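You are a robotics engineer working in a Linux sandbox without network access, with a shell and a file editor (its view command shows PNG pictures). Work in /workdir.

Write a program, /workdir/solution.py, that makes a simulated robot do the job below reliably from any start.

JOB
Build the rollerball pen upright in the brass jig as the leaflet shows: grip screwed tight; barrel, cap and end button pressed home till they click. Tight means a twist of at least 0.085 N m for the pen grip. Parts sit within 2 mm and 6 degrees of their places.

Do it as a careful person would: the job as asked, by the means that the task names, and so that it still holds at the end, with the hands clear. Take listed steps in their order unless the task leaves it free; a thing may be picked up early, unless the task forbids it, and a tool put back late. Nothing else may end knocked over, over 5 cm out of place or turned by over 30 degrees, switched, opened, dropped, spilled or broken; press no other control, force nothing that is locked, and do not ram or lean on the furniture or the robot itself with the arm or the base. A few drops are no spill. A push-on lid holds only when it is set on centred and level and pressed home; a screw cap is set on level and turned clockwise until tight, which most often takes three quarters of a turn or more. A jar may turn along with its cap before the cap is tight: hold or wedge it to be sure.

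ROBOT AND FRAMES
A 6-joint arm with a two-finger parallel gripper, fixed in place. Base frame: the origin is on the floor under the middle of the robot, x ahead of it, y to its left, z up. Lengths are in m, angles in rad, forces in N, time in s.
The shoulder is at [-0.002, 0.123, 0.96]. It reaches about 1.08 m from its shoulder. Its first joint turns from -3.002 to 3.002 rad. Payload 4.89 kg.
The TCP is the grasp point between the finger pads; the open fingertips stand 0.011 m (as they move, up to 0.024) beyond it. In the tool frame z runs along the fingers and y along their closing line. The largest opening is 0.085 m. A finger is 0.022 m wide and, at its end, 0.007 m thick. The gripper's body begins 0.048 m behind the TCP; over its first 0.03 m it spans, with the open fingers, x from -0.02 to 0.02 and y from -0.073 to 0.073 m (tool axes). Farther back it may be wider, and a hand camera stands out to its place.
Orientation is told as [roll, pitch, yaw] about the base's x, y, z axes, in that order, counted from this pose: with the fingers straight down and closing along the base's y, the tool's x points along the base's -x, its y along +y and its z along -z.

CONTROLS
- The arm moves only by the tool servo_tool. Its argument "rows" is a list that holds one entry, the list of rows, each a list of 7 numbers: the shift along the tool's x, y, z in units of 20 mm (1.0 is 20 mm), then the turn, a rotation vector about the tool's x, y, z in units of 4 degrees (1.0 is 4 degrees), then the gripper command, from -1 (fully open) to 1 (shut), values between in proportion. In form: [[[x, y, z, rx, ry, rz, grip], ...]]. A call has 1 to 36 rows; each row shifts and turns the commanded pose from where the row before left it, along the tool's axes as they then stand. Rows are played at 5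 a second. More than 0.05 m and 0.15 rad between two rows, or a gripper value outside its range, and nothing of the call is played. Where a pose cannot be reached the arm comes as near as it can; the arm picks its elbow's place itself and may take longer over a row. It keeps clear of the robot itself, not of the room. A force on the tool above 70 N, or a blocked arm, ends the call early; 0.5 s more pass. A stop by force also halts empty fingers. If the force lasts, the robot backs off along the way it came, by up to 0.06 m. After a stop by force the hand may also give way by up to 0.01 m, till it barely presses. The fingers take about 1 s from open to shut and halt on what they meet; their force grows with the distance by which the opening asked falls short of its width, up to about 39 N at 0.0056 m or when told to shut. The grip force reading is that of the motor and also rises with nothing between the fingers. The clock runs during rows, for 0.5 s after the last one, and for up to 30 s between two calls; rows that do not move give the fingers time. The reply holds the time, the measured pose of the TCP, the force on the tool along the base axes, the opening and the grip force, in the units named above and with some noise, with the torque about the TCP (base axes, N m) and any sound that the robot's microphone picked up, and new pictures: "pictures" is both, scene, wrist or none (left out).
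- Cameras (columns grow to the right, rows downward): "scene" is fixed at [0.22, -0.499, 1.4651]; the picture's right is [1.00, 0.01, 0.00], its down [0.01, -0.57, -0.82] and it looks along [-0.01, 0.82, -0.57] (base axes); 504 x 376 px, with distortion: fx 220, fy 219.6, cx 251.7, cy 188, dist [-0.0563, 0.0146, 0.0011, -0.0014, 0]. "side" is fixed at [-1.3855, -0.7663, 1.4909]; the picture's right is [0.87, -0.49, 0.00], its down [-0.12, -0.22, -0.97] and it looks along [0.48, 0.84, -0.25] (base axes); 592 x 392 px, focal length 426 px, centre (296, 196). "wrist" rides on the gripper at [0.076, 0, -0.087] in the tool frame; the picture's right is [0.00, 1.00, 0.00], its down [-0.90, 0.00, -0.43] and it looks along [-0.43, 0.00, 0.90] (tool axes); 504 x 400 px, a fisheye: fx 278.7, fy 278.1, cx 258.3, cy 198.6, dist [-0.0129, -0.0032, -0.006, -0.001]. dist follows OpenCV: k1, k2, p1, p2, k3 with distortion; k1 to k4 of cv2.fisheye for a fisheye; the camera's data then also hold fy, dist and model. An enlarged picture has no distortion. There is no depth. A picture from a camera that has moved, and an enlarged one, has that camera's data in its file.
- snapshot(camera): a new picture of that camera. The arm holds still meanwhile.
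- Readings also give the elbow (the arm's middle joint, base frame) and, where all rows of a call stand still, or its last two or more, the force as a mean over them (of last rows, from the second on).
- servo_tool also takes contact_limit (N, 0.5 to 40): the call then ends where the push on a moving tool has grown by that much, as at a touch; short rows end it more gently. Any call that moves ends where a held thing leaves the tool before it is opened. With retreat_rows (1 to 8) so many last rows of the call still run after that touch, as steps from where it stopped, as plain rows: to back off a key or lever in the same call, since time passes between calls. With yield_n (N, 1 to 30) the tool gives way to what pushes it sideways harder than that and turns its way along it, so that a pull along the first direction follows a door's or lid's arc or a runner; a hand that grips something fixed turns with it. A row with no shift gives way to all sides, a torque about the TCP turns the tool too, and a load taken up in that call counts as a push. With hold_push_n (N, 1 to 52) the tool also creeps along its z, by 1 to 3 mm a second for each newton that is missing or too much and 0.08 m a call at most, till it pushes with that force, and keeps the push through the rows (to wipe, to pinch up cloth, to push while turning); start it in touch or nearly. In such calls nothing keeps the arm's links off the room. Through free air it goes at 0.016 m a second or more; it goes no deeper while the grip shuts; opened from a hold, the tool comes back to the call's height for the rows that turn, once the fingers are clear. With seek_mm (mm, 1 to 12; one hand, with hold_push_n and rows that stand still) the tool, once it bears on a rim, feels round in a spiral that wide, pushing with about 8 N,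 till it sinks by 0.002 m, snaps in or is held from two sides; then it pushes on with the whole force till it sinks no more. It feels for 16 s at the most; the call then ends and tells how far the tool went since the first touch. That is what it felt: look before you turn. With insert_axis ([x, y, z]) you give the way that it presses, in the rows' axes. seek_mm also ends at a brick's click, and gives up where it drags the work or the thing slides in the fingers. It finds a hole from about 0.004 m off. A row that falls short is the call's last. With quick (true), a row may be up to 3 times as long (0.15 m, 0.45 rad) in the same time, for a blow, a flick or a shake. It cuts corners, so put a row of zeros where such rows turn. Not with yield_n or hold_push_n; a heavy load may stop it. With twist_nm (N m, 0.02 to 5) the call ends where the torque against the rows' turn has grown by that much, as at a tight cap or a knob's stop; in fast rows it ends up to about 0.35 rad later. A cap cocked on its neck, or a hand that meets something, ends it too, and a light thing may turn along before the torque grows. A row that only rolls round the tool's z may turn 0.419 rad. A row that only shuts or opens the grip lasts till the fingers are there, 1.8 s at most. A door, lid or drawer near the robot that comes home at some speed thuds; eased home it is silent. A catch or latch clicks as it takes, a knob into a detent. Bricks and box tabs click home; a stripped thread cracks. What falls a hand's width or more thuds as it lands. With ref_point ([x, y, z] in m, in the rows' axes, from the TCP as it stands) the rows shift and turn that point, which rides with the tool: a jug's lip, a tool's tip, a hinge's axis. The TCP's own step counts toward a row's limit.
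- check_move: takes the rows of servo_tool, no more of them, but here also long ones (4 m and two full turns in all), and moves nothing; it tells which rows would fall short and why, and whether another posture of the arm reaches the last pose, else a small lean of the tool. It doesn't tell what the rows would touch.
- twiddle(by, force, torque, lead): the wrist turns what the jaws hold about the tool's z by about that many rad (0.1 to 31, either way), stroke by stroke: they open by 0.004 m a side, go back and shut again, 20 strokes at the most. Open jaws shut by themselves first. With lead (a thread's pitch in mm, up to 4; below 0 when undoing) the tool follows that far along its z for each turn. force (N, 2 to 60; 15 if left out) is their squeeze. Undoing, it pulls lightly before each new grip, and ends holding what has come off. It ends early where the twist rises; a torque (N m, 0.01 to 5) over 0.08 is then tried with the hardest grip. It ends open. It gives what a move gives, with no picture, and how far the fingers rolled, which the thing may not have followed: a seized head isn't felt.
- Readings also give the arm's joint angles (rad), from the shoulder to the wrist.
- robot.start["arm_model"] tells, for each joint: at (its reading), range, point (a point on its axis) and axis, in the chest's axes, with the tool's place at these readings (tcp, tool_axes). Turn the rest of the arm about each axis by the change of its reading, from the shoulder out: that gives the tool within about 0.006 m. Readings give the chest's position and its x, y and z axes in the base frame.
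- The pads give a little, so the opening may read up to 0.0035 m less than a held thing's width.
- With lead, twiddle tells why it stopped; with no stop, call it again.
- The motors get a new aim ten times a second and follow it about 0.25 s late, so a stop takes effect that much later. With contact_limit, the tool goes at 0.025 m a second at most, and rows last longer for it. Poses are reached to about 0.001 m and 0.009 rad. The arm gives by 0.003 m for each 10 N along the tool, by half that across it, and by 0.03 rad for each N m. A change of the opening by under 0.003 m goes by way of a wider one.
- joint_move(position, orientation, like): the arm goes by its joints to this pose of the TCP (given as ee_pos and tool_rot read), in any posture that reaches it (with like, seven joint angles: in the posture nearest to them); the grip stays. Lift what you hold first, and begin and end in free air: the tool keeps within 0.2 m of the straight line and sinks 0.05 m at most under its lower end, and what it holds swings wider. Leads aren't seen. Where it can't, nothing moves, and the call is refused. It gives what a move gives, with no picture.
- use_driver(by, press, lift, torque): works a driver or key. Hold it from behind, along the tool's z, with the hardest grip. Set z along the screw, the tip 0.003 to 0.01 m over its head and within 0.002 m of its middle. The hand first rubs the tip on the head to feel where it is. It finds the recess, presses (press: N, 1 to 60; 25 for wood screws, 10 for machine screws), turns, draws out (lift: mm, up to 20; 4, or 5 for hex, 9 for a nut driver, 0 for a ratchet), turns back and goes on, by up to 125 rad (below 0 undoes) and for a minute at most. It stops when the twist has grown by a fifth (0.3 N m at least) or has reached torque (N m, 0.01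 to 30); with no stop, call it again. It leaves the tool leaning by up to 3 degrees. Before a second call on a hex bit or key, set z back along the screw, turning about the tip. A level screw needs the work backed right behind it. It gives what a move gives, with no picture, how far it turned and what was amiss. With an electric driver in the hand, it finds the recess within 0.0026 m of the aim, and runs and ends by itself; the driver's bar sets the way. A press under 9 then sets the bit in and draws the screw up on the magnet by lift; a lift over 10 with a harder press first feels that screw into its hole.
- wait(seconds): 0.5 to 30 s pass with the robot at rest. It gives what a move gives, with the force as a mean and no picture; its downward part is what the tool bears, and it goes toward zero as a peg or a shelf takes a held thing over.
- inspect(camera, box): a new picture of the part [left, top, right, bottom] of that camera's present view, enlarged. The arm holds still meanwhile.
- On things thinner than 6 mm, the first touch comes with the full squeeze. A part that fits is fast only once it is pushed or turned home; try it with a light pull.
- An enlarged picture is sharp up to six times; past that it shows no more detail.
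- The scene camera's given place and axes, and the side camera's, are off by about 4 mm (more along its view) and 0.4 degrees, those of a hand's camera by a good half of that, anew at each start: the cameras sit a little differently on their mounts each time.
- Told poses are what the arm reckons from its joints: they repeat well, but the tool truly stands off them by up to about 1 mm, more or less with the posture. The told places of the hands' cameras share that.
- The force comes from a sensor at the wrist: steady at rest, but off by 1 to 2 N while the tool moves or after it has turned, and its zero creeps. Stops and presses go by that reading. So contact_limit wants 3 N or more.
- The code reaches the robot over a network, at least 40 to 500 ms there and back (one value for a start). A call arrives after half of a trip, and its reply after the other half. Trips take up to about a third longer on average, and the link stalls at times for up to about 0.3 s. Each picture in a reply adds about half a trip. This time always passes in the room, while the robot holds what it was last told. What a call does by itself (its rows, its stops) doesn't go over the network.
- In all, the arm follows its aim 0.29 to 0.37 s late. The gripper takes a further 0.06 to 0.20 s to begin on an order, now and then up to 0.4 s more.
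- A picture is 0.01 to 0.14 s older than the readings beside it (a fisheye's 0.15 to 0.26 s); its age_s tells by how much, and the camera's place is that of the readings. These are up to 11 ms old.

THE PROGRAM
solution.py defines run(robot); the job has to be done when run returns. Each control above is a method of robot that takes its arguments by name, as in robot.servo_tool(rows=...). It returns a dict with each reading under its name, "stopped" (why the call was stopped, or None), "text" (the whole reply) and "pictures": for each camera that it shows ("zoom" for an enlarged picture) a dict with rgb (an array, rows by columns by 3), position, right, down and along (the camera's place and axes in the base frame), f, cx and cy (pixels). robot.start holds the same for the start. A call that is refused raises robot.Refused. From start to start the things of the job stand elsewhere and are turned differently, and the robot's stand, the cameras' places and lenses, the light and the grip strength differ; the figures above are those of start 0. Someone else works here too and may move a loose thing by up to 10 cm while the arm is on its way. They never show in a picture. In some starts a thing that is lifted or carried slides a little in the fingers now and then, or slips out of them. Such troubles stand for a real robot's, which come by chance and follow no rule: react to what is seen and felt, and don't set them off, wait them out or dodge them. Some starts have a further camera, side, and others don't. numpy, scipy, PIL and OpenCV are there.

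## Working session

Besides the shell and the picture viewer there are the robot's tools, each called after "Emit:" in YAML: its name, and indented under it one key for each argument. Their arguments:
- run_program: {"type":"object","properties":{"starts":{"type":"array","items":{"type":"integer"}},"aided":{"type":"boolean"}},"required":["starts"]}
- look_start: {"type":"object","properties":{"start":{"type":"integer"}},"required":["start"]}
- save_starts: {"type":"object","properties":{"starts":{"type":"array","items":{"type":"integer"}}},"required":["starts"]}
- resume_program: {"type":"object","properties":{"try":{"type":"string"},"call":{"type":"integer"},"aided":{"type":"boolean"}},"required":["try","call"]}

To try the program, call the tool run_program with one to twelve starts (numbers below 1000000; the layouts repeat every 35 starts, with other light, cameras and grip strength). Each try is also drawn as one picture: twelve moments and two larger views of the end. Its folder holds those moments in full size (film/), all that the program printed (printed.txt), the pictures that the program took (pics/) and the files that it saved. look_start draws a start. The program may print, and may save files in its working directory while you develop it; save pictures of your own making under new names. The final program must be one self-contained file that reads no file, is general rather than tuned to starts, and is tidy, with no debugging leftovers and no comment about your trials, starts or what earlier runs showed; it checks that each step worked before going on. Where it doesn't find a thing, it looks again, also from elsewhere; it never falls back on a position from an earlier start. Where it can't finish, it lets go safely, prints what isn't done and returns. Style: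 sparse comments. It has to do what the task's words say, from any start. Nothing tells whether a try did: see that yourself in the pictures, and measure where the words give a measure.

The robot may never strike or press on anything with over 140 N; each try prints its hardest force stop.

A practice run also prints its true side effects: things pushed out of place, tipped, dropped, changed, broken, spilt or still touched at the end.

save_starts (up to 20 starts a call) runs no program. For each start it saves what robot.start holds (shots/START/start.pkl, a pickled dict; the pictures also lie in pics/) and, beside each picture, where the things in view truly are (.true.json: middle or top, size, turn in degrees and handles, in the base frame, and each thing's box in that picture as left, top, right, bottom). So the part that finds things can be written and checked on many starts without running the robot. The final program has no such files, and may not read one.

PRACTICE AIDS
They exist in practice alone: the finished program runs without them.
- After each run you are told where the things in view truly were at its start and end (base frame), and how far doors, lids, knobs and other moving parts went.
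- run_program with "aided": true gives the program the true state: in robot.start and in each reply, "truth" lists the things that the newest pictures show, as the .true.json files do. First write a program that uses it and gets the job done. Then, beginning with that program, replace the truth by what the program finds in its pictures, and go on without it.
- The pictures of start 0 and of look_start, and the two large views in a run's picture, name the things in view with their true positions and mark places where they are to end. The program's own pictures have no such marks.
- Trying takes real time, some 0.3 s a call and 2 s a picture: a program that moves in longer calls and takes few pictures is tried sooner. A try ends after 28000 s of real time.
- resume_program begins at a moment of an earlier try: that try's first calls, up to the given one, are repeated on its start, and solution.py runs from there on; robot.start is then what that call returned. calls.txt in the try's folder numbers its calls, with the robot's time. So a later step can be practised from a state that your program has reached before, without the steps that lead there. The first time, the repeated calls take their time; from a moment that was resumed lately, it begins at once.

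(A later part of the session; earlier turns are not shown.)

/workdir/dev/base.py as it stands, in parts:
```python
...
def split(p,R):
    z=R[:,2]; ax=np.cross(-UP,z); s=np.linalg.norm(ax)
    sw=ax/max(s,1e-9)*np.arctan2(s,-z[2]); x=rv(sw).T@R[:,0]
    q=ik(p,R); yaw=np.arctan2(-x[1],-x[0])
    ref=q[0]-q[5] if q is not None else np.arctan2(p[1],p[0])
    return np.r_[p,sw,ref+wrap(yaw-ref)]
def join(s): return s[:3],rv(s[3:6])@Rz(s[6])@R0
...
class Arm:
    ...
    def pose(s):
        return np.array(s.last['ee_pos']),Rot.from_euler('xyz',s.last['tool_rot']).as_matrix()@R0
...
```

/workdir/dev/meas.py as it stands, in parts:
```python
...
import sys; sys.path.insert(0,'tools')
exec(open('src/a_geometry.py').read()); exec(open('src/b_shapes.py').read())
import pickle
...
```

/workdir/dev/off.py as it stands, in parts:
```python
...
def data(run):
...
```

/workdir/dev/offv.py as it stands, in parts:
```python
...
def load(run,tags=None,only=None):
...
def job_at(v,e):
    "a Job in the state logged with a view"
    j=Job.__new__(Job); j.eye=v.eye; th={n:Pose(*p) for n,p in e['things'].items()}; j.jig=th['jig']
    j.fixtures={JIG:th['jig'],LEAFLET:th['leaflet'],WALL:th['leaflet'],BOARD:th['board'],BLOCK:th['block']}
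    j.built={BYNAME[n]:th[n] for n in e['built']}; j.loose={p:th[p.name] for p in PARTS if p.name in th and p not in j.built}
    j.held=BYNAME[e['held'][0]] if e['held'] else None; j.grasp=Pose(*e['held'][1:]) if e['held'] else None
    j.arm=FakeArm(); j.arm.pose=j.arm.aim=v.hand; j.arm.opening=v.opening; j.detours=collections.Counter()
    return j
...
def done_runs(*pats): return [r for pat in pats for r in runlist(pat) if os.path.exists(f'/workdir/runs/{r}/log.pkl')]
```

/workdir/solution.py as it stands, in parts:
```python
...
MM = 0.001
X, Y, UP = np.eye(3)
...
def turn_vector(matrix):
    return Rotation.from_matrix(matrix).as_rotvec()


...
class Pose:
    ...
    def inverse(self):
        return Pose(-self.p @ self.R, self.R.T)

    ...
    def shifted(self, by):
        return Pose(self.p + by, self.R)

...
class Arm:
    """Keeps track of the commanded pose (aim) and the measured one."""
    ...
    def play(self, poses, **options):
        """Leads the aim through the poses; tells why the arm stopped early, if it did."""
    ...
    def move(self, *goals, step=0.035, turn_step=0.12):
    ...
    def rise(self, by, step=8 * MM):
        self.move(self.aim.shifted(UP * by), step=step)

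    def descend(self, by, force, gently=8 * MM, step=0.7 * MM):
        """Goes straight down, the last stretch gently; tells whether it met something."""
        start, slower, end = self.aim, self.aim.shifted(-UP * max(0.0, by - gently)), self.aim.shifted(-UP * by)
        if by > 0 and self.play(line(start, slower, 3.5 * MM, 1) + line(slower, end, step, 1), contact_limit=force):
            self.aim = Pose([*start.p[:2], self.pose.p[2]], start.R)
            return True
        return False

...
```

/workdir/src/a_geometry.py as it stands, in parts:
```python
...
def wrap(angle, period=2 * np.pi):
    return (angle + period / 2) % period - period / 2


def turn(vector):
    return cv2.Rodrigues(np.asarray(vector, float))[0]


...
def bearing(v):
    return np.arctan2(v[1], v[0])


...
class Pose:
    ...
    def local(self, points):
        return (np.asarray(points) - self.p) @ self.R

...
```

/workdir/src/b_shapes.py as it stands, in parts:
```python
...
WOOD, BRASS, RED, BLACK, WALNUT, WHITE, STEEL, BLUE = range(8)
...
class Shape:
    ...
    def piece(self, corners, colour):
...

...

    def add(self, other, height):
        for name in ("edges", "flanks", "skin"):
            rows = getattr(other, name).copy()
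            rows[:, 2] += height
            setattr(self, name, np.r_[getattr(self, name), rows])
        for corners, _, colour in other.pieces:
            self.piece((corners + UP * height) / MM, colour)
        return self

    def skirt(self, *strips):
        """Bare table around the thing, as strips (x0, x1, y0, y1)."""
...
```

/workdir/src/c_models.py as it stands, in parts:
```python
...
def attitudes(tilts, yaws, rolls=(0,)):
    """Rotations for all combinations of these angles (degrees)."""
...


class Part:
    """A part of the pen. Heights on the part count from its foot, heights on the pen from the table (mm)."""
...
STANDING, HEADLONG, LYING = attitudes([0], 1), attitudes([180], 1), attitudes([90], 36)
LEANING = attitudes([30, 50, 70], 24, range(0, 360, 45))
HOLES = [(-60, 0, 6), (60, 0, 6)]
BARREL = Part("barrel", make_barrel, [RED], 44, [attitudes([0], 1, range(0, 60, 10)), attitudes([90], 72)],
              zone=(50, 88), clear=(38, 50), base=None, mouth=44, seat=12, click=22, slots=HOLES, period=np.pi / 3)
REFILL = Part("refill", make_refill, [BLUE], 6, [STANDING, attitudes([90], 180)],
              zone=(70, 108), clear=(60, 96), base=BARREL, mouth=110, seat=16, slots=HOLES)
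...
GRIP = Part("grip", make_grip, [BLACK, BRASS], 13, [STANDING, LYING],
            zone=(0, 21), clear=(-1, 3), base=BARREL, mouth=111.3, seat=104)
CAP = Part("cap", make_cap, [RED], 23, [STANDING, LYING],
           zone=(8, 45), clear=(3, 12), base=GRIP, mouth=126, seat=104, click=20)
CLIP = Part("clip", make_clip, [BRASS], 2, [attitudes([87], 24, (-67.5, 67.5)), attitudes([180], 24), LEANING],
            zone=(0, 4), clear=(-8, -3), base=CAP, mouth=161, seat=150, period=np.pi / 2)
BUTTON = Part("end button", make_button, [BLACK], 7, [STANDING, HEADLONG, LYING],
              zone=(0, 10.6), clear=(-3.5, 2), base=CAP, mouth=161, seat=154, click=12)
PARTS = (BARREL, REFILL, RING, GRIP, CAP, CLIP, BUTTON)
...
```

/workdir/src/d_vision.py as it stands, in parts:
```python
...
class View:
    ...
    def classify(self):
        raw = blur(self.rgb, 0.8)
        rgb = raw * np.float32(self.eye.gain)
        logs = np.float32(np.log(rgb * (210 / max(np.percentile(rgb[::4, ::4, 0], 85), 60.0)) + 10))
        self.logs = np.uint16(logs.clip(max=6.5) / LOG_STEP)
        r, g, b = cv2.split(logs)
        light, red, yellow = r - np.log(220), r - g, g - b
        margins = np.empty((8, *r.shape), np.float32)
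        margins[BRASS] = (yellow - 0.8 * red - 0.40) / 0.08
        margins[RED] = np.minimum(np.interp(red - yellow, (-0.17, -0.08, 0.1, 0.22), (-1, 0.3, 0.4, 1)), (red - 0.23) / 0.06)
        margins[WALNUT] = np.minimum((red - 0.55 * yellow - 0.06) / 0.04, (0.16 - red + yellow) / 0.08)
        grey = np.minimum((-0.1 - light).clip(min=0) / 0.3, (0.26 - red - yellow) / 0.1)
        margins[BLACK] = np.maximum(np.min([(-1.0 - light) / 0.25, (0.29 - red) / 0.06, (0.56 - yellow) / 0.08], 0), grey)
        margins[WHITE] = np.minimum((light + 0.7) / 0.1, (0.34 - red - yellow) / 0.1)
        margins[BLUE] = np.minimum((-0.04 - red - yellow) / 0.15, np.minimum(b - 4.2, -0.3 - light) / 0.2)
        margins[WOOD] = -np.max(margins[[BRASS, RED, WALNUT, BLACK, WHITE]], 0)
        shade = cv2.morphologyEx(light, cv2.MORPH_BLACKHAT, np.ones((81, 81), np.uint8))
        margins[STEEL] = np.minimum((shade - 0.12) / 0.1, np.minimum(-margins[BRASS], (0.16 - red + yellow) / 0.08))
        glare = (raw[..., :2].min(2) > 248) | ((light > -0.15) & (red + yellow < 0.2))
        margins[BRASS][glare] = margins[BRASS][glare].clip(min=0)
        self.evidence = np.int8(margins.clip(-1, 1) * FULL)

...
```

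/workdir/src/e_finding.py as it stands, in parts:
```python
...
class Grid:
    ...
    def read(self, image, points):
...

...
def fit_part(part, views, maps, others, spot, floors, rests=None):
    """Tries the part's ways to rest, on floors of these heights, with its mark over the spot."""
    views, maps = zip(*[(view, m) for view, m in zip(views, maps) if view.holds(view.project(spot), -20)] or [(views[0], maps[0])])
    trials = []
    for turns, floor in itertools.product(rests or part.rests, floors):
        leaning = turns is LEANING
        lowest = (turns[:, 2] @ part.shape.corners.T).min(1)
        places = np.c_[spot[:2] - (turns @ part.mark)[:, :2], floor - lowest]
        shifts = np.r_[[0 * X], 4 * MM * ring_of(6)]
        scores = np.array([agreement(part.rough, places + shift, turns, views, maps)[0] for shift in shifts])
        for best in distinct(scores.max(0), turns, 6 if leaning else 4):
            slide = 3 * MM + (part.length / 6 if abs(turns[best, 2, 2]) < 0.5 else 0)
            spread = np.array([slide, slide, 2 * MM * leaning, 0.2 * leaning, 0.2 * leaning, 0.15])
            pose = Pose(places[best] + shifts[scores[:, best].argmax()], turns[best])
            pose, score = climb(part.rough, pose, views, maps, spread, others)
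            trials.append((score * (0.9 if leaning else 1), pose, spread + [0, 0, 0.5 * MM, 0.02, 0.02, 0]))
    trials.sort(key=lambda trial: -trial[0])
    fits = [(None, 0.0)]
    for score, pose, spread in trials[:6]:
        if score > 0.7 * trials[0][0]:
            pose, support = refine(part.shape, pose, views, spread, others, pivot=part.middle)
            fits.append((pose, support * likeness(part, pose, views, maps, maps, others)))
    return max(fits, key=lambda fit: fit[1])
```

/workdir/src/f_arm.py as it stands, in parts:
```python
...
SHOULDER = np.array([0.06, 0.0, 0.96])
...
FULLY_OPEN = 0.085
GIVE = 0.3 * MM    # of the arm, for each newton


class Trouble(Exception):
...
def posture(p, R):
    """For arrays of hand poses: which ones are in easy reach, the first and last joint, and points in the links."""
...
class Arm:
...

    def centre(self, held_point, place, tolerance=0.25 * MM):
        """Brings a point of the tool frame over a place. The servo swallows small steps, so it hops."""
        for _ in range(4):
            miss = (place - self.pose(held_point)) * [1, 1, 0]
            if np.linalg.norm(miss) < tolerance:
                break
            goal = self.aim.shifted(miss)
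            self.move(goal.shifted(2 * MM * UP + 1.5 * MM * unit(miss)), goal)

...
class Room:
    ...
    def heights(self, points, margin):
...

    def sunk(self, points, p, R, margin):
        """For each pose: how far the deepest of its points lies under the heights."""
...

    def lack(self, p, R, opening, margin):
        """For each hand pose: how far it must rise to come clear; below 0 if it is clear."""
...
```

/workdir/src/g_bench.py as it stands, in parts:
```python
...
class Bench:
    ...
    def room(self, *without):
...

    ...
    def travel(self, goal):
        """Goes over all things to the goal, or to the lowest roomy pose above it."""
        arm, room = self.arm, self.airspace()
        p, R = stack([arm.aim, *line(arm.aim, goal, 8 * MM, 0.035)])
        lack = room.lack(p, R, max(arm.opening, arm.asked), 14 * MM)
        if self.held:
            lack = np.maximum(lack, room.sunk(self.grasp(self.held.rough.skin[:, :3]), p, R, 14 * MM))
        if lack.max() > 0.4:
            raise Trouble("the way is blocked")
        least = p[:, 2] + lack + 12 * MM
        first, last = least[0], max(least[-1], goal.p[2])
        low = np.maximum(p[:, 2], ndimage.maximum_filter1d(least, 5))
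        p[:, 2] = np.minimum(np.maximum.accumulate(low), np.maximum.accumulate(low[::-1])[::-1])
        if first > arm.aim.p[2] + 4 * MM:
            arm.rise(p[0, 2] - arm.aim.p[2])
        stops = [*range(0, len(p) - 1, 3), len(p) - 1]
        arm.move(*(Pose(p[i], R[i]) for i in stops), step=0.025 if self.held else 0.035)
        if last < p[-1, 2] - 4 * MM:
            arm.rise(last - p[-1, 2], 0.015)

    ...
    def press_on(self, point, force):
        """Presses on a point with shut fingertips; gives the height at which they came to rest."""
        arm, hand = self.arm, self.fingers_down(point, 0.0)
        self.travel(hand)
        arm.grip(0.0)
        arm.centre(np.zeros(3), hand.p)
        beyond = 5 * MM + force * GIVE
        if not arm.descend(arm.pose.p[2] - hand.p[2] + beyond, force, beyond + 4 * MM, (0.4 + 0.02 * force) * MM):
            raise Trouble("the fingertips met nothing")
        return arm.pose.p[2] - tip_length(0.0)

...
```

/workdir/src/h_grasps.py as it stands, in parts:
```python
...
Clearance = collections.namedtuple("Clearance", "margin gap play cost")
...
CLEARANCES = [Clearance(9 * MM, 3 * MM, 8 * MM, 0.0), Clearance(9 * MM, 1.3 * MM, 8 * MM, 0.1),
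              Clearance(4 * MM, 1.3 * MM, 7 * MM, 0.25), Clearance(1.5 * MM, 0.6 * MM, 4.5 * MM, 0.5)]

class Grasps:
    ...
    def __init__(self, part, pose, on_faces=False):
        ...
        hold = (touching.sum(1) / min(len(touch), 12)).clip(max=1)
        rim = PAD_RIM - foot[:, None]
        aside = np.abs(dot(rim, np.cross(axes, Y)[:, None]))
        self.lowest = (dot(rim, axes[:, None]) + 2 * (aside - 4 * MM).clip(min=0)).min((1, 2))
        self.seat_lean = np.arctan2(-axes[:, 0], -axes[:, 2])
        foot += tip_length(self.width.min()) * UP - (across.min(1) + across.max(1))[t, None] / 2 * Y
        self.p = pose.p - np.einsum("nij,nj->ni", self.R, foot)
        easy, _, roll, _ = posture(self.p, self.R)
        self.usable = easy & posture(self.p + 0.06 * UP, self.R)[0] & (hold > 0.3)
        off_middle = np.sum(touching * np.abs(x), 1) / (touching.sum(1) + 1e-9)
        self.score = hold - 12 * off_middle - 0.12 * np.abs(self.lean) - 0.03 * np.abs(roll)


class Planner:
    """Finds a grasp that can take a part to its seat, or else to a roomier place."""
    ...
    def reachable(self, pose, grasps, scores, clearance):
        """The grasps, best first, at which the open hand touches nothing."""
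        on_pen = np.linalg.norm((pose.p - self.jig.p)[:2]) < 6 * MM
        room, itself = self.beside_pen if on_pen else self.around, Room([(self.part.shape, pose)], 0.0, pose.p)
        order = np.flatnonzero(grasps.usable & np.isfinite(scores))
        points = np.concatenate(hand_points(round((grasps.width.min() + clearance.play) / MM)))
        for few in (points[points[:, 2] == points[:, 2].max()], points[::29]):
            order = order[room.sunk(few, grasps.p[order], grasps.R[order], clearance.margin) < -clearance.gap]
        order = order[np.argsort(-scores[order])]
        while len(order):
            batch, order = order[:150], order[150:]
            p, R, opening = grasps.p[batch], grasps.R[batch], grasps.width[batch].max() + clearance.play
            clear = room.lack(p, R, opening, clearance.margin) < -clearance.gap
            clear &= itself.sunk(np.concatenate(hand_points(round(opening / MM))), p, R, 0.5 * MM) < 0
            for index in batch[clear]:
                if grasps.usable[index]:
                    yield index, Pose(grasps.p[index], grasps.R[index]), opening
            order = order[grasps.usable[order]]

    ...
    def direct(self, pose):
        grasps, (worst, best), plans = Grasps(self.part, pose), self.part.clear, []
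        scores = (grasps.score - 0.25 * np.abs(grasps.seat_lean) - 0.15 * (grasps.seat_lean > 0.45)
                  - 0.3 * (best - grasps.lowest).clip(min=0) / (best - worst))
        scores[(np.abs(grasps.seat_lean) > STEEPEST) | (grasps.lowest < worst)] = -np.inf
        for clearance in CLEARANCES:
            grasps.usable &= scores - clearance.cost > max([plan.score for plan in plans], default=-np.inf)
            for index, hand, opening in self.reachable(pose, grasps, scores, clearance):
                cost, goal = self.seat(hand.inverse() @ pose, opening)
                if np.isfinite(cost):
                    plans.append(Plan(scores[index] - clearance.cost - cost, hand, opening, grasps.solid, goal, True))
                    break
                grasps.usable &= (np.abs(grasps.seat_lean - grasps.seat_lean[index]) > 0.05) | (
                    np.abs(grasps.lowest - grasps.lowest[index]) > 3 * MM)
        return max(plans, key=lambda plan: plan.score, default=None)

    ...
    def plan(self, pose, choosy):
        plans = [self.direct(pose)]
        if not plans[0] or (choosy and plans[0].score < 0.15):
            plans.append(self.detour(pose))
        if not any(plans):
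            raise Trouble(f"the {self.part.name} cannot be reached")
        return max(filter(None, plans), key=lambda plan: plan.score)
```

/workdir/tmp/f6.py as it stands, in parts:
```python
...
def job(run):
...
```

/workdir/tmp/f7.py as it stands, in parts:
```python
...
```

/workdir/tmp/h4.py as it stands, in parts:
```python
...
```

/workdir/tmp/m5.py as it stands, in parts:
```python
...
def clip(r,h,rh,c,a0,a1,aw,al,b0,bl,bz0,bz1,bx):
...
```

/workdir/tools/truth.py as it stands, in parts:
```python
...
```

```bash
cd /workdir; cat > dev/r30.py <<'E'
def run(robot):
    np.set_printoptions(precision=2, suppress=True)
    arm = Arm(robot); arm.asked = 0.0
    log = open('say.txt', 'w')
    def show(tag, r=None):
        m = arm.aim.inverse() @ arm.pose
        print(tag, 'pose', (arm.pose.p - P0.p) * 1e3, np.degrees(turn_vector(arm.pose.R @ P0.R.T)), 'p-aim', (arm.pose.p - arm.aim.p) * 1e3, last.get('contact_force'), file=log, flush=True)
    last = {}
    note = arm.note
    def note2(r): last.clear(); last.update(r); return note(r)
    arm.note = note2
    P0 = arm.pose
    arm.move(arm.aim.shifted(UP * 0.002 + X * -0.0015), arm.aim.shifted(X * -0.0015)); show('start')
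    for i in range(4):
        arm.descend(0.008, 3.5); show('touch')
        if i == 0: print(last['stopped'], file=log)
        arm.rise(0.003); show(' up')
    arm.descend(0.008, 3.5); rim = arm.pose.p[2]; show('touch')
    arm.rise(0.003); show(' up')
    base = Pose([*arm.aim.p[:2], rim], arm.aim.R); rng = np.random.default_rng(1)
    for i in range(10):
        s = np.r_[rng.uniform(-0.8, 0.3), rng.uniform(-1, 1), 0] * MM
        above = Pose([*arm.aim.p[:2], rim + 2 * MM], base.R); goal = base.shifted(s)
        st = arm.play([above] * 2 + [goal.shifted(3.5 * MM * UP)] * 2 + [goal.shifted(0.5 * MM * UP)] + [goal.shifted(-1.5 * MM * UP)] * 3, contact_limit=10)
        show(f'dab {s * 1e3} {st} t {last["t"]}')
E
cat src/*.py dev/r30.py > solution.py
```

```text
(no output)
```

Emit:
resume_program:
  try: "028_start152"
  call: 167

```text
start 152: the program ran to its end; ended at 380 s after 21 calls; force stops 0; side effects: pen ring is still touched; picture: runs/029_start152/film.png
truly, at the start (base frame, m): ink refill middle [0.658, 0.422, 0.967], turned -157.0 degrees; trim ring middle [0.713, 0.446, 0.94], turned -157.0 degrees; pocket clip middle [0.553, 0.184, 0.925], turned -60.0 degrees; pen barrel middle [0.768, 0.47, 0.955], turned -157.0 degrees; pen grip middle [0.588, 0.453, 0.915], turned 166.0 degrees; pen cap middle [0.516, 0.227, 0.946], turned 12.0 degrees; end button middle [0.456, 0.122, 0.907], turned -145.0 degrees; peg board middle [0.546, 0.194, 0.934], turned -123.0 degrees; leaflet middle [0.823, 0.165, 1.033], turned -137.0 degrees
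truly, at the end (base frame, m): ink refill middle [0.66, 0.322, 0.977], turned -174.0 degrees; trim ring middle [0.656, 0.321, 1.012], turned 178.0 degrees; pocket clip middle [0.553, 0.184, 0.925], turned -60.0 degrees; pen barrel middle [0.66, 0.322, 0.961], turned 165.0 degrees; pen grip middle [0.588, 0.453, 0.915], turned 166.0 degrees; pen cap middle [0.516, 0.227, 0.946], turned 12.0 degrees; end button middle [0.456, 0.122, 0.907], turned -145.0 degrees; pen parts block middle [0.713, 0.446, 0.922], turned -157.0 degrees; peg board middle [0.546, 0.194, 0.934], turned -123.0 degrees; leaflet middle [0.823, 0.165, 1.033], turned -137.0 degrees; top drawer middle [0.654, 0.336, 0.779], slid to 0.0 (shut 0.0, open 0.475); second drawer middle [0.654, 0.336, 0.635], slid to 0.0 (shut 0.0, open 0.475)
truly, parts that move: top drawer slides from 0 (shut) to 475 (open) mm: 0 at the start, 0 to 0 on the way, 0 at the end; second drawer slides from 0 (shut) to 475 (open) mm: 0 at the start, 0 to 0 on the way, 0 at the end
```

```bash
cd /workdir; cat runs/029_start152/say.txt | sed 's/  */ /g'
```

```text
start pose [-1.8 -0.2 0.1] [0. 0. 0.] p-aim [-0.3 -0.2 0.1] [0.1, 0.7, 0.4]
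touch pose [-1.4 -0.1 -4.4] [0. 0. 0.] p-aim [ 0.1 -0.1 0. ] [-0.2, -0.5, 0.3]
stopped in row 9: the force on the tool changed by as much as was asked; the commanded pose now lies on the row's line, as far along as the tool got
 up pose [-1.5 -0.3 -1.1] [0. 0. 0.] p-aim [ 0. -0.3 0.3] [-0.1, -0.6, -0.4]
touch pose [-1.7 0.4 -4.2] [0. 0. 0.] p-aim [-0.2 0.4 0. ] [-0.4, 0.0, 0.6]
 up pose [-1.8 0.3 -1.3] [0. 0. 0.] p-aim [-0.3 0.3 -0.1] [0.2, 0.1, 0.3]
touch pose [-1.5 0.1 -4.2] [0. 0. 0.] p-aim [0. 0.1 0. ] [-0.2, 0.1, 1.0]
 up pose [-1.6 0.1 -1.2] [0. 0. 0.] p-aim [-0.1 0.1 0. ] [-0.1, 0.1, -0.1]
touch pose [-1.5 0. -4.2] [0. 0. 0.] p-aim [0. 0. 0.] [0.1, -0.2, 1.0]
 up pose [-1.6 0.2 -1.2] [0. 0. 0.] p-aim [-0.1 0.2 0. ] [-0.5, 0.1, 0.0]
touch pose [-1.9 -0.4 -4.3] [0. 0. 0.] p-aim [-0.4 -0.4 0. ] [0.3, -0.4, 0.5]
 up pose [-1.7 -0.2 -1.2] [0. 0. 0.] p-aim [-0.2 -0.2 0.1] [0.0, -0.2, -0.2]
dab [-0.24 0.9 0. ] None t 358.5 pose [-2.2 0.2 -4.2] [ 0.02 -0.05 -0. ] p-aim [-0.46 -0.7 1.6 ] [0.8, 0.1, 2.4]
dab [-0.64 0.9 0. ] None t 360.8 pose [-2.5 0.5 -4.2] [ 0.02 -0.05 -0. ] p-aim [-0.36 -0.4 1.6 ] [-0.3, 0.0, 3.5]
dab [-0.46 -0.15 0. ] None t 363.1 pose [-2.6 -0.1 -4.3] [ 0.02 -0.05 -0. ] p-aim [-0.64 0.05 1.5 ] [0.3, 1.0, 2.8]
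dab [ 0.11 -0.18 0. ] None t 365.4 pose [-2.5 -0.1 -4.4] [ 0.02 -0.05 -0. ] p-aim [-1.11 0.08 1.4 ] [0.5, -0.4, 3.1]
dab [-0.2 -0.94 0. ] None t 367.8 pose [-1.9 -1.3 -4.5] [ 0.02 -0.05 -0. ] p-aim [-0.2 -0.36 1.3 ] [-1.0, 0.4, 2.7]
dab [0.03 0.08 0. ] None t 370.1 pose [-2.3 -0.5 -4.7] [ 0.02 -0.05 -0. ] p-aim [-0.83 -0.58 1.1 ] [1.1, -0.1, 2.7]
dab [-0.44 0.58 0. ] None t 372.4 pose [-2.7 0.5 -4.7] [ 0.02 -0.05 -0. ] p-aim [-0.76 -0.08 1.1 ] [-0.3, 0.3, 2.7]
dab [-0.47 -0.09 0. ] None t 374.8 pose [-2.8 0.1 -4.7] [ 0.13 -0.01 -0. ] p-aim [-0.83 0.19 1.1 ] [0.9, -0.4, 2.0]
dab [-0.65 -0.19 0. ] None t 377.1 pose [-2.7 0. -4.7] [ 0.02 -0.05 -0. ] p-aim [-0.55 0.19 1.1 ] [0.4, 0.5, 2.1]
dab [-0.58 -0.48 0. ] None t 379.4 pose [-3.2 -0.8 -4.6] [ 0.02 -0.05 -0. ] p-aim [-1.12 -0.32 1.2 ] [0.1, 0.5, 2.3]
```

```bash
cd /workdir; wc -l tmp/f4.py tmp/f6.py tmp/f7.py tmp/p1.py tmp/p2.py tmp/h4.py; cat tmp/f4.py tmp/p1.py | cut -c1-200
```

```text
  13 tmp/f4.py
  10 tmp/f6.py
  18 tmp/f7.py
  14 tmp/p1.py
  18 tmp/p2.py
  17 tmp/h4.py
  90 total
exec(open('dev/off.py').read()); exec(open('dev/offv.py').read())
from multiprocessing import Pool
cv2.setNumThreads(1)
def job(run):
    s=int(run.split('start')[1]); V,D=load(run,['scan']); T=truth(s); T.update(D['truth']); th=V[-1].things; jig,leaf=th['jig'],th['leaflet']; t=time.time()
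    l0=leaf; leaf,ql=refine(LEAFLET,leaf,V,[.03,.03,0,0,0,.1],reach=.015)
    O=[(JIG,jig),(LEAFLET,leaf),(WALL,leaf)]
    b,qb=fit_slab(BOARD,V,jig,O); k,qk=fit_slab(BLOCK,V,jig,O+[(BOARD,b)],(BARREL,RING))
    e=lambda p,n:'%s %.1f'%(((p.p-T[n]['centre'])[:2]*1e3).round(1),np.degrees(wrap(p.yaw-np.radians(T[n]['yaw'])))) if n in T else None
    print(s,'leaf %.2f'%ql,((l0.p-leaf.p)[:2]*1e3).round(),e(leaf,'leaflet'),'board %.2f'%qb,e(b,'peg board'),'block %.2f'%qk,e(k,'trim ring'),flush=True)
    return run,{n:(p.p,p.R) for n,p in dict(jig=jig,leaflet=leaf,board=b,block=k).items()}
runs=[os.path.basename(r) for r in sorted(glob.glob('runs/02[45]_*')) if not r.endswith('72')]
pickle.dump(dict(Pool(2).map(job,runs)),open('tmp/fix2.pkl','wb'))
exec(open('dev/off.py').read()); exec(open('dev/offv.py').read())
P=pickle.load(open('tmp/parts.pkl','rb'))
def job(run):
    V,D=load(run,only=[0]); b=bench(V,fixtures(run)); b.loose={p:Pose(*P[run][p.name][:2]) for p in PARTS}; txt=run[9:]
    for part in PARTS:
        t=time.time(); pose=b.loose[part]
        try:
            pl=Planner(b,part).plan(pose); g=pl.hand.inverse()@pose
            ln=lambda h:np.degrees(np.arcsin(-h.R[2,0]))
            txt+=' |%s%.2f %d>%d w%d%s'%('' if pl.direct else 'D',pl.score,round(ln(pl.hand)),round(ln(pl.goal)),pl.opening*1e3,' t%d'%(time.time()-t) if time.time()-t>2 else '')
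        except Trouble as e: txt+=' |FAIL'
        del b.loose[part]; b.built[part]=b.jig@upright(UP*part.seat)
    print(txt,flush=True)
Pool(2).map(job,runlist('025*'))
```

```bash
cd /workdir; cp -r src tmp/src_028; python3 - <<'E'
import re
def sub(path, old, new, n=1):
    s=open(path).read(); assert s.count(old)>=1,(path,old); open(path,'w').write(s.replace(old,new) if n==0 else s.replace(old,new,n))
# ---- shapes
sub('src/b_shapes.py','''    def add(self, other, height):
        for name in ("edges", "flanks", "skin"):
            rows = getattr(other, name).copy()
            rows[:, 2] += height
            setattr(self, name, np.r_[getattr(self, name), rows])
        for corners, _, colour in other.pieces:
            self.piece((corners + UP * height) / MM, colour)
        return self

''','')
# ---- models
sub('src/c_models.py','''LEANING = attitudes([30, 50, 70], 24, range(0, 360, 45))
''','''LEANING, PROPPED = attitudes([30, 50, 70], 24, range(0, 360, 45)), attitudes([68, 80, 100, 112], 90)
''')
sub('src/c_models.py','attitudes([90], 72)],','attitudes([90], 72), PROPPED],')
sub('src/c_models.py','attitudes([90], 180)],','attitudes([90], 180), PROPPED],')
sub('src/c_models.py','mouth=111.3','mouth=112')
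sub('src/c_models.py','''CAP = Part("cap", make_cap, [RED], 23, [STANDING, LYING],''','''CAP = Part("cap", make_cap, [RED], 23, [STANDING, LYING, PROPPED],''')
sub('src/c_models.py','click=12','click=16')
# ---- vision
sub('src/d_vision.py','''        margins[BRASS][glare] = margins[BRASS][glare].clip(min=0)
''','''        mirroring = glare | (light < -1.6)
        margins[BRASS][mirroring] = margins[BRASS][mirroring].clip(min=0)
''')
sub('src/e_finding.py','leaning = turns is LEANING','leaning = turns is LEANING or turns is PROPPED')
# ---- arm
sub('src/f_arm.py','''    def centre(self, held_point, place, tolerance=0.25 * MM):
        """Brings a point of the tool frame over a place. The servo swallows small steps, so it hops."""
        for _ in range(4):''','''    def centre(self, held_point, place, tolerance=0.3 * MM):
        """Brings a point of the tool frame over a place. The servo swallows small steps, so it hops."""
        for _ in range(3):''')
sub('src/g_bench.py','beyond = 5 * MM + force * GIVE','beyond = 5 * MM + 2 * force * GIVE')
# ---- planner
sub('src/h_grasps.py','''Clearance(4 * MM, 1.3 * MM, 7 * MM, 0.25), Clearance(1.5 * MM, 0.6 * MM, 4.5 * MM, 0.5)]''',
'''Clearance(4 * MM, 1.3 * MM, 7 * MM, 0.25), Clearance(4 * MM, 0.0, 7 * MM, 0.4),
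              Clearance(1.5 * MM, 0.6 * MM, 4.5 * MM, 0.5), Clearance(1 * MM, 0.0, 4.5 * MM, 0.7)]''')
sub('src/h_grasps.py','easy & posture(self.p + 0.06 * UP, self.R)[0] & (hold > 0.3)','easy & posture(self.p + 0.05 * UP, self.R)[0] & (hold > min(0.3, 25 * part.girth))')
sub('src/h_grasps.py','''            clear &= itself.sunk(''','''            clear &= posture(p + (room.lack(p, R, opening, ROOMY)[:, None] + ROOMY) * UP, R)[0]
            clear &= itself.sunk(''')
sub('src/f_arm.py','''GIVE = 0.3 * MM    # of the arm, for each newton
''','''GIVE = 0.3 * MM    # of the arm, for each newton
ROOMY = 14 * MM    # the distance kept from things on the way
''')
sub('src/g_bench.py','arm.asked), 14 * MM)','arm.asked), ROOMY)')
sub('src/g_bench.py','p, R, 14 * MM))','p, R, ROOMY))')
sub('src/h_grasps.py','''        scores = (grasps.score - 0.25 * np.abs(grasps.seat_lean) - 0.15 * (grasps.seat_lean > 0.45)
''','''        scores = (grasps.score - 0.2 * np.abs(grasps.seat_lean) - 0.25 * (grasps.seat_lean > 0.45)
''')
sub('src/h_grasps.py','plans[0].score < 0.15','plans[0].score < 0')
E
cat > tmp/p4.py <<'E'
# planner on dropped parts: random lying poses around the work area
exec(open('/workdir/dev/off.py').read()); exec(open('/workdir/dev/offv.py').read())
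names=sys.argv[1].split(','); N=int(sys.argv[2])
def job(run):
    D=data(run); V,_=load(run,only=[0]); ev={n:s for n,c,s in D['events']}; rng=np.random.default_rng(int(run.split('start')[1])); out=[]
    for name in names:
        name,_,how=name.partition(':'); part=[p for p in PARTS if name in p.name][0]
        if part.name not in ev: continue
        j=job_at(V[0],ev[part.name]); src=j.loose[part].p
        for k in range(N):
            for _ in range(200):
                R=turn(UP*rng.uniform(0,6.3))@(turn(Y*np.pi/2) if how=='' else turn(Y*np.pi) if how=='h' else np.eye(3))
                if part is CLIP and how=='': R=part.rests[0][rng.integers(48)]
                c=j.jig.p+(src-j.jig.p)*rng.uniform(0,1)+rng.normal(size=3)*0.04
                p=np.r_[(c-R@part.middle)[:2],j.jig.p[2]-(part.shape.corners@R.T)[:,2].min()]; pose=Pose(p,R)
                if j.room(part).heights(pose(part.rough.skin[:,:3]),1*MM).max()<j.jig.p[2]+1e-4: break
            j.loose[part]=pose; t=time.time()
            try:
                pl=Planner(j,part).plan(pose,True); ln=lambda h:round(np.degrees(np.arcsin(-h.R[2,0])))
                out.append((name+how,'direct' if pl.direct else 'detour',pl.score,ln(pl.hand),ln(pl.goal),time.time()-t))
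            except Trouble: out.append((name+how,'fail',0,0,0,time.time()-t)); 
            if out[-1][1]=='fail' and len(sys.argv)>3: print(run,name,(j.jig.local(pose(part.middle))*1e3).round(),round(np.degrees(bearing(j.jig.R.T@pose.axis))))
    return out
with Pool(2) as P: R=sum(P.map(job,done_runs('028*')),[])
for n in dict.fromkeys(r[0] for r in R):
    r=[x for x in R if x[0]==n]; print(n,collections.Counter(x[1] for x in r),'tmax %.1f'%max(x[5] for x in r))
    print('   ',' '.join('%s%.2f:%d>%d'%('D' if x[1]=='detour' else '',x[2],x[3],x[4]) for x in r[:14] if x[1]!='fail'))
E
export OMP_NUM_THREADS=1 OPENBLAS_NUM_THREADS=1; time python3 tmp/p4.py barrel,refill,ring:u,grip,grip:h,cap,clip,button,button:h 4
```

```text
barrel Counter({'detour': 25, 'direct': 4, 'fail': 3}) tmax 4.1
    0.03:36>-54 D0.23:18>18 D-0.14:0>0 D-0.14:0>0 D-0.14:18>18 D-0.14:0>0 0.11:36>-54 0.03:36>-54 D-0.15:0>0 D-0.15:0>0 D-0.15:0>0 D-0.15:0>0
refill Counter({'detour': 15, 'direct': 11, 'fail': 2}) tmax 2.4
    D-0.68:27>27 D-0.41:0>0 D-0.93:0>0 D-0.93:0>0 -0.68:36>-54 -0.67:36>-54 -0.71:36>-54 -0.71:36>-54 -0.80:36>-54 -0.71:36>-54 D-0.91:0>0 -0.68:36>-54
ringu Counter({'direct': 24, 'fail': 4}) tmax 5.4
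    -0.14:0>0 -0.06:9>9 -0.85:-27>-27 -0.16:18>18 0.25:0>0 0.26:0>0 -0.06:9>9 0.13:0>0 0.11:0>0 0.26:0>0 0.26:0>0
grip Counter({'detour': 19, 'fail': 6, 'direct': 3}) tmax 3.0
    D-0.11:0>0 D-0.11:0>0 D-0.10:0>0 D-0.10:0>0 D-0.10:0>0 D0.03:0>0 D0.08:9>9 D-0.14:0>0 0.00:36>-54 D-0.09:0>0
griph Counter({'detour': 17, 'fail': 11}) tmax 2.5
    D0.00:45>-45 D0.00:45>-45 D-0.04:45>-45 D-0.04:45>-45 D-0.04:45>-45 D-0.10:45>-45 D0.09:45>-45 D0.09:45>-45
cap Counter({'direct': 20, 'detour': 7, 'fail': 1}) tmax 2.9
    D0.18:0>0 D0.31:0>0 0.24:-45>45 0.21:-45>45 0.39:36>-54 0.43:36>-54 0.41:36>-54 0.41:36>-54 0.46:36>-54 0.20:-45>45 0.42:36>-54 D0.20:0>0 D-0.04:-18>-18 D0.05:-36>-36
clip Counter({'detour': 24, 'direct': 2, 'fail': 2}) tmax 3.5
    D-0.07:0>0 D-0.07:0>0 D-0.07:0>0 D-0.07:0>0 D0.03:0>0 D-0.06:0>0 D-0.08:0>0 0.08:-45>42 D-0.05:0>0 D0.03:0>0 0.20:36>-51 D0.02:9>9 D-0.06:0>0 D-0.05:0>0
button Counter({'detour': 16, 'direct': 9, 'fail': 3}) tmax 2.7
    D-0.40:0>0 -0.38:-36>54 D-0.39:-9>-9 D-0.39:0>0 D-0.39:0>0 D-0.40:0>0 D-0.38:0>0 -0.14:36>-54 D-0.42:9>9 D-0.42:9>9 D-0.38:0>0 D-0.38:0>0
buttonh Counter({'fail': 27, 'detour': 1}) tmax 1.1
    
real	2m54.195s
user	5m21.574s
sys	0m3.340s
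```

```bash
cd /workdir; export OMP_NUM_THREADS=1 OPENBLAS_NUM_THREADS=1; time python3 tmp/p4.py barrel,ring:u,grip 5 v | cut -c1-150; python3 - <<'E'
exec(open('/workdir/dev/off.py').read()); exec(open('/workdir/dev/offv.py').read())
for run in done_runs('028*'):
    D=data(run); s=D['events'][0][2]['things']; J=Pose(*s['jig'])
    print(run,*[f"{n} {(J.local(s[n][0])[:2]*1e3).round()} {np.degrees(wrap(Pose(*s[n]).yaw-J.yaw)):.0f}" for n in ('leaflet','block','board')],'shoulder',(J.local(SHOULDER)[:2]*1e3).round())
E
```

```text
028_start142 ring [-208. -126.    2.] 0
028_start145 ring [11. 44.  2.] 0
028_start145 grip [-22.  52.   7.] 109
028_start145 grip [-32.  52.   7.] -69
028_start145 grip [-66.  76.   7.] -21
028_start154 grip [ 48. -43.   7.] 162
028_start154 grip [71. 65.  7.] 65
028_start164 barrel [-45. -47.   7.] 13
028_start172 grip [-67.  33.   7.] 82
028_start140 barrel [-122.    1.    7.] -143
028_start140 barrel [-170. -236.    7.] -80
028_start140 grip [14. 90.  7.] -154
028_start140 grip [-13. -54.   7.] 12
028_start152 ring [-65. -16.   2.] 0
028_start160 grip [-19.  42.   7.] -165
028_start160 grip [ 4. 42.  7.] 175
barrel Counter({'detour': 33, 'direct': 4, 'fail': 3}) tmax 4.6
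    0.03:36>-54 D0.23:18>18 D0.21:9>9 D-0.14:0>0 D-0.14:0>0 D-0.14:18>18 D-0.14:0>0 D-0.14:0>0 0.11:36>-54 0.03:36>-54 D-0.15:0>0 D-0.15:0>0
ringu Counter({'direct': 32, 'fail': 3}) tmax 4.7
    0.19:0>0 0.19:0>0 0.26:0>0 -0.04:9>9 -0.10:0>0 0.23:0>0 0.25:0>0 0.26:0>0 -0.06:9>9 0.26:0>0 0.23:0>0 0.25:0>0
grip Counter({'detour': 19, 'fail': 10, 'direct': 6}) tmax 3.1
    D-0.11:0>0 D-0.11:-9>-9 D-0.11:9>9 D-0.11:0>0 D-0.10:0>0 D-0.10:0>0 D-0.10:0>0 D-0.11:18>18 D-0.14:0>0
028_start140 leaflet [-44. 206.] 3 block [ -99. -126.] -158 board [187.   5.] 1 shoulder [ 796. -180.]
028_start142 leaflet [  3. 203.] 3 block [-196.  -86.] -9 board [192. -11.] -4 shoulder [ 704. -296.]
028_start145 leaflet [ 63. 189.] -1 block [-117.  -37.] -25 board [161. -17.] -17 shoulder [ 551. -301.]
028_start152 leaflet [ -4. 227.] -2 block [-125.  -51.] 158 board [172.   9.] 12 shoulder [ 652. -198.]
028_start154 leaflet [-72. 203.] -1 block [-168. -130.] -151 board [163. -15.] -8 shoulder [ 653. -199.]
028_start160 leaflet [-93. 210.] 1 block [-180.  -84.] -178 board [ 188. -116.] 5 shoulder [ 601. -349.]
028_start164 leaflet [-56. 167.] 3 block [-114. -105.] -3 board [164. -77.] -18 shoulder [ 703. -294.]
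028_start172 leaflet [ 30. 240.] -2 block [-177. -114.] 25 board [176.  -8.] -17 shoulder [ 601. -249.]
real	1m22.528s
user	2m26.315s
sys	0m1.886s
```

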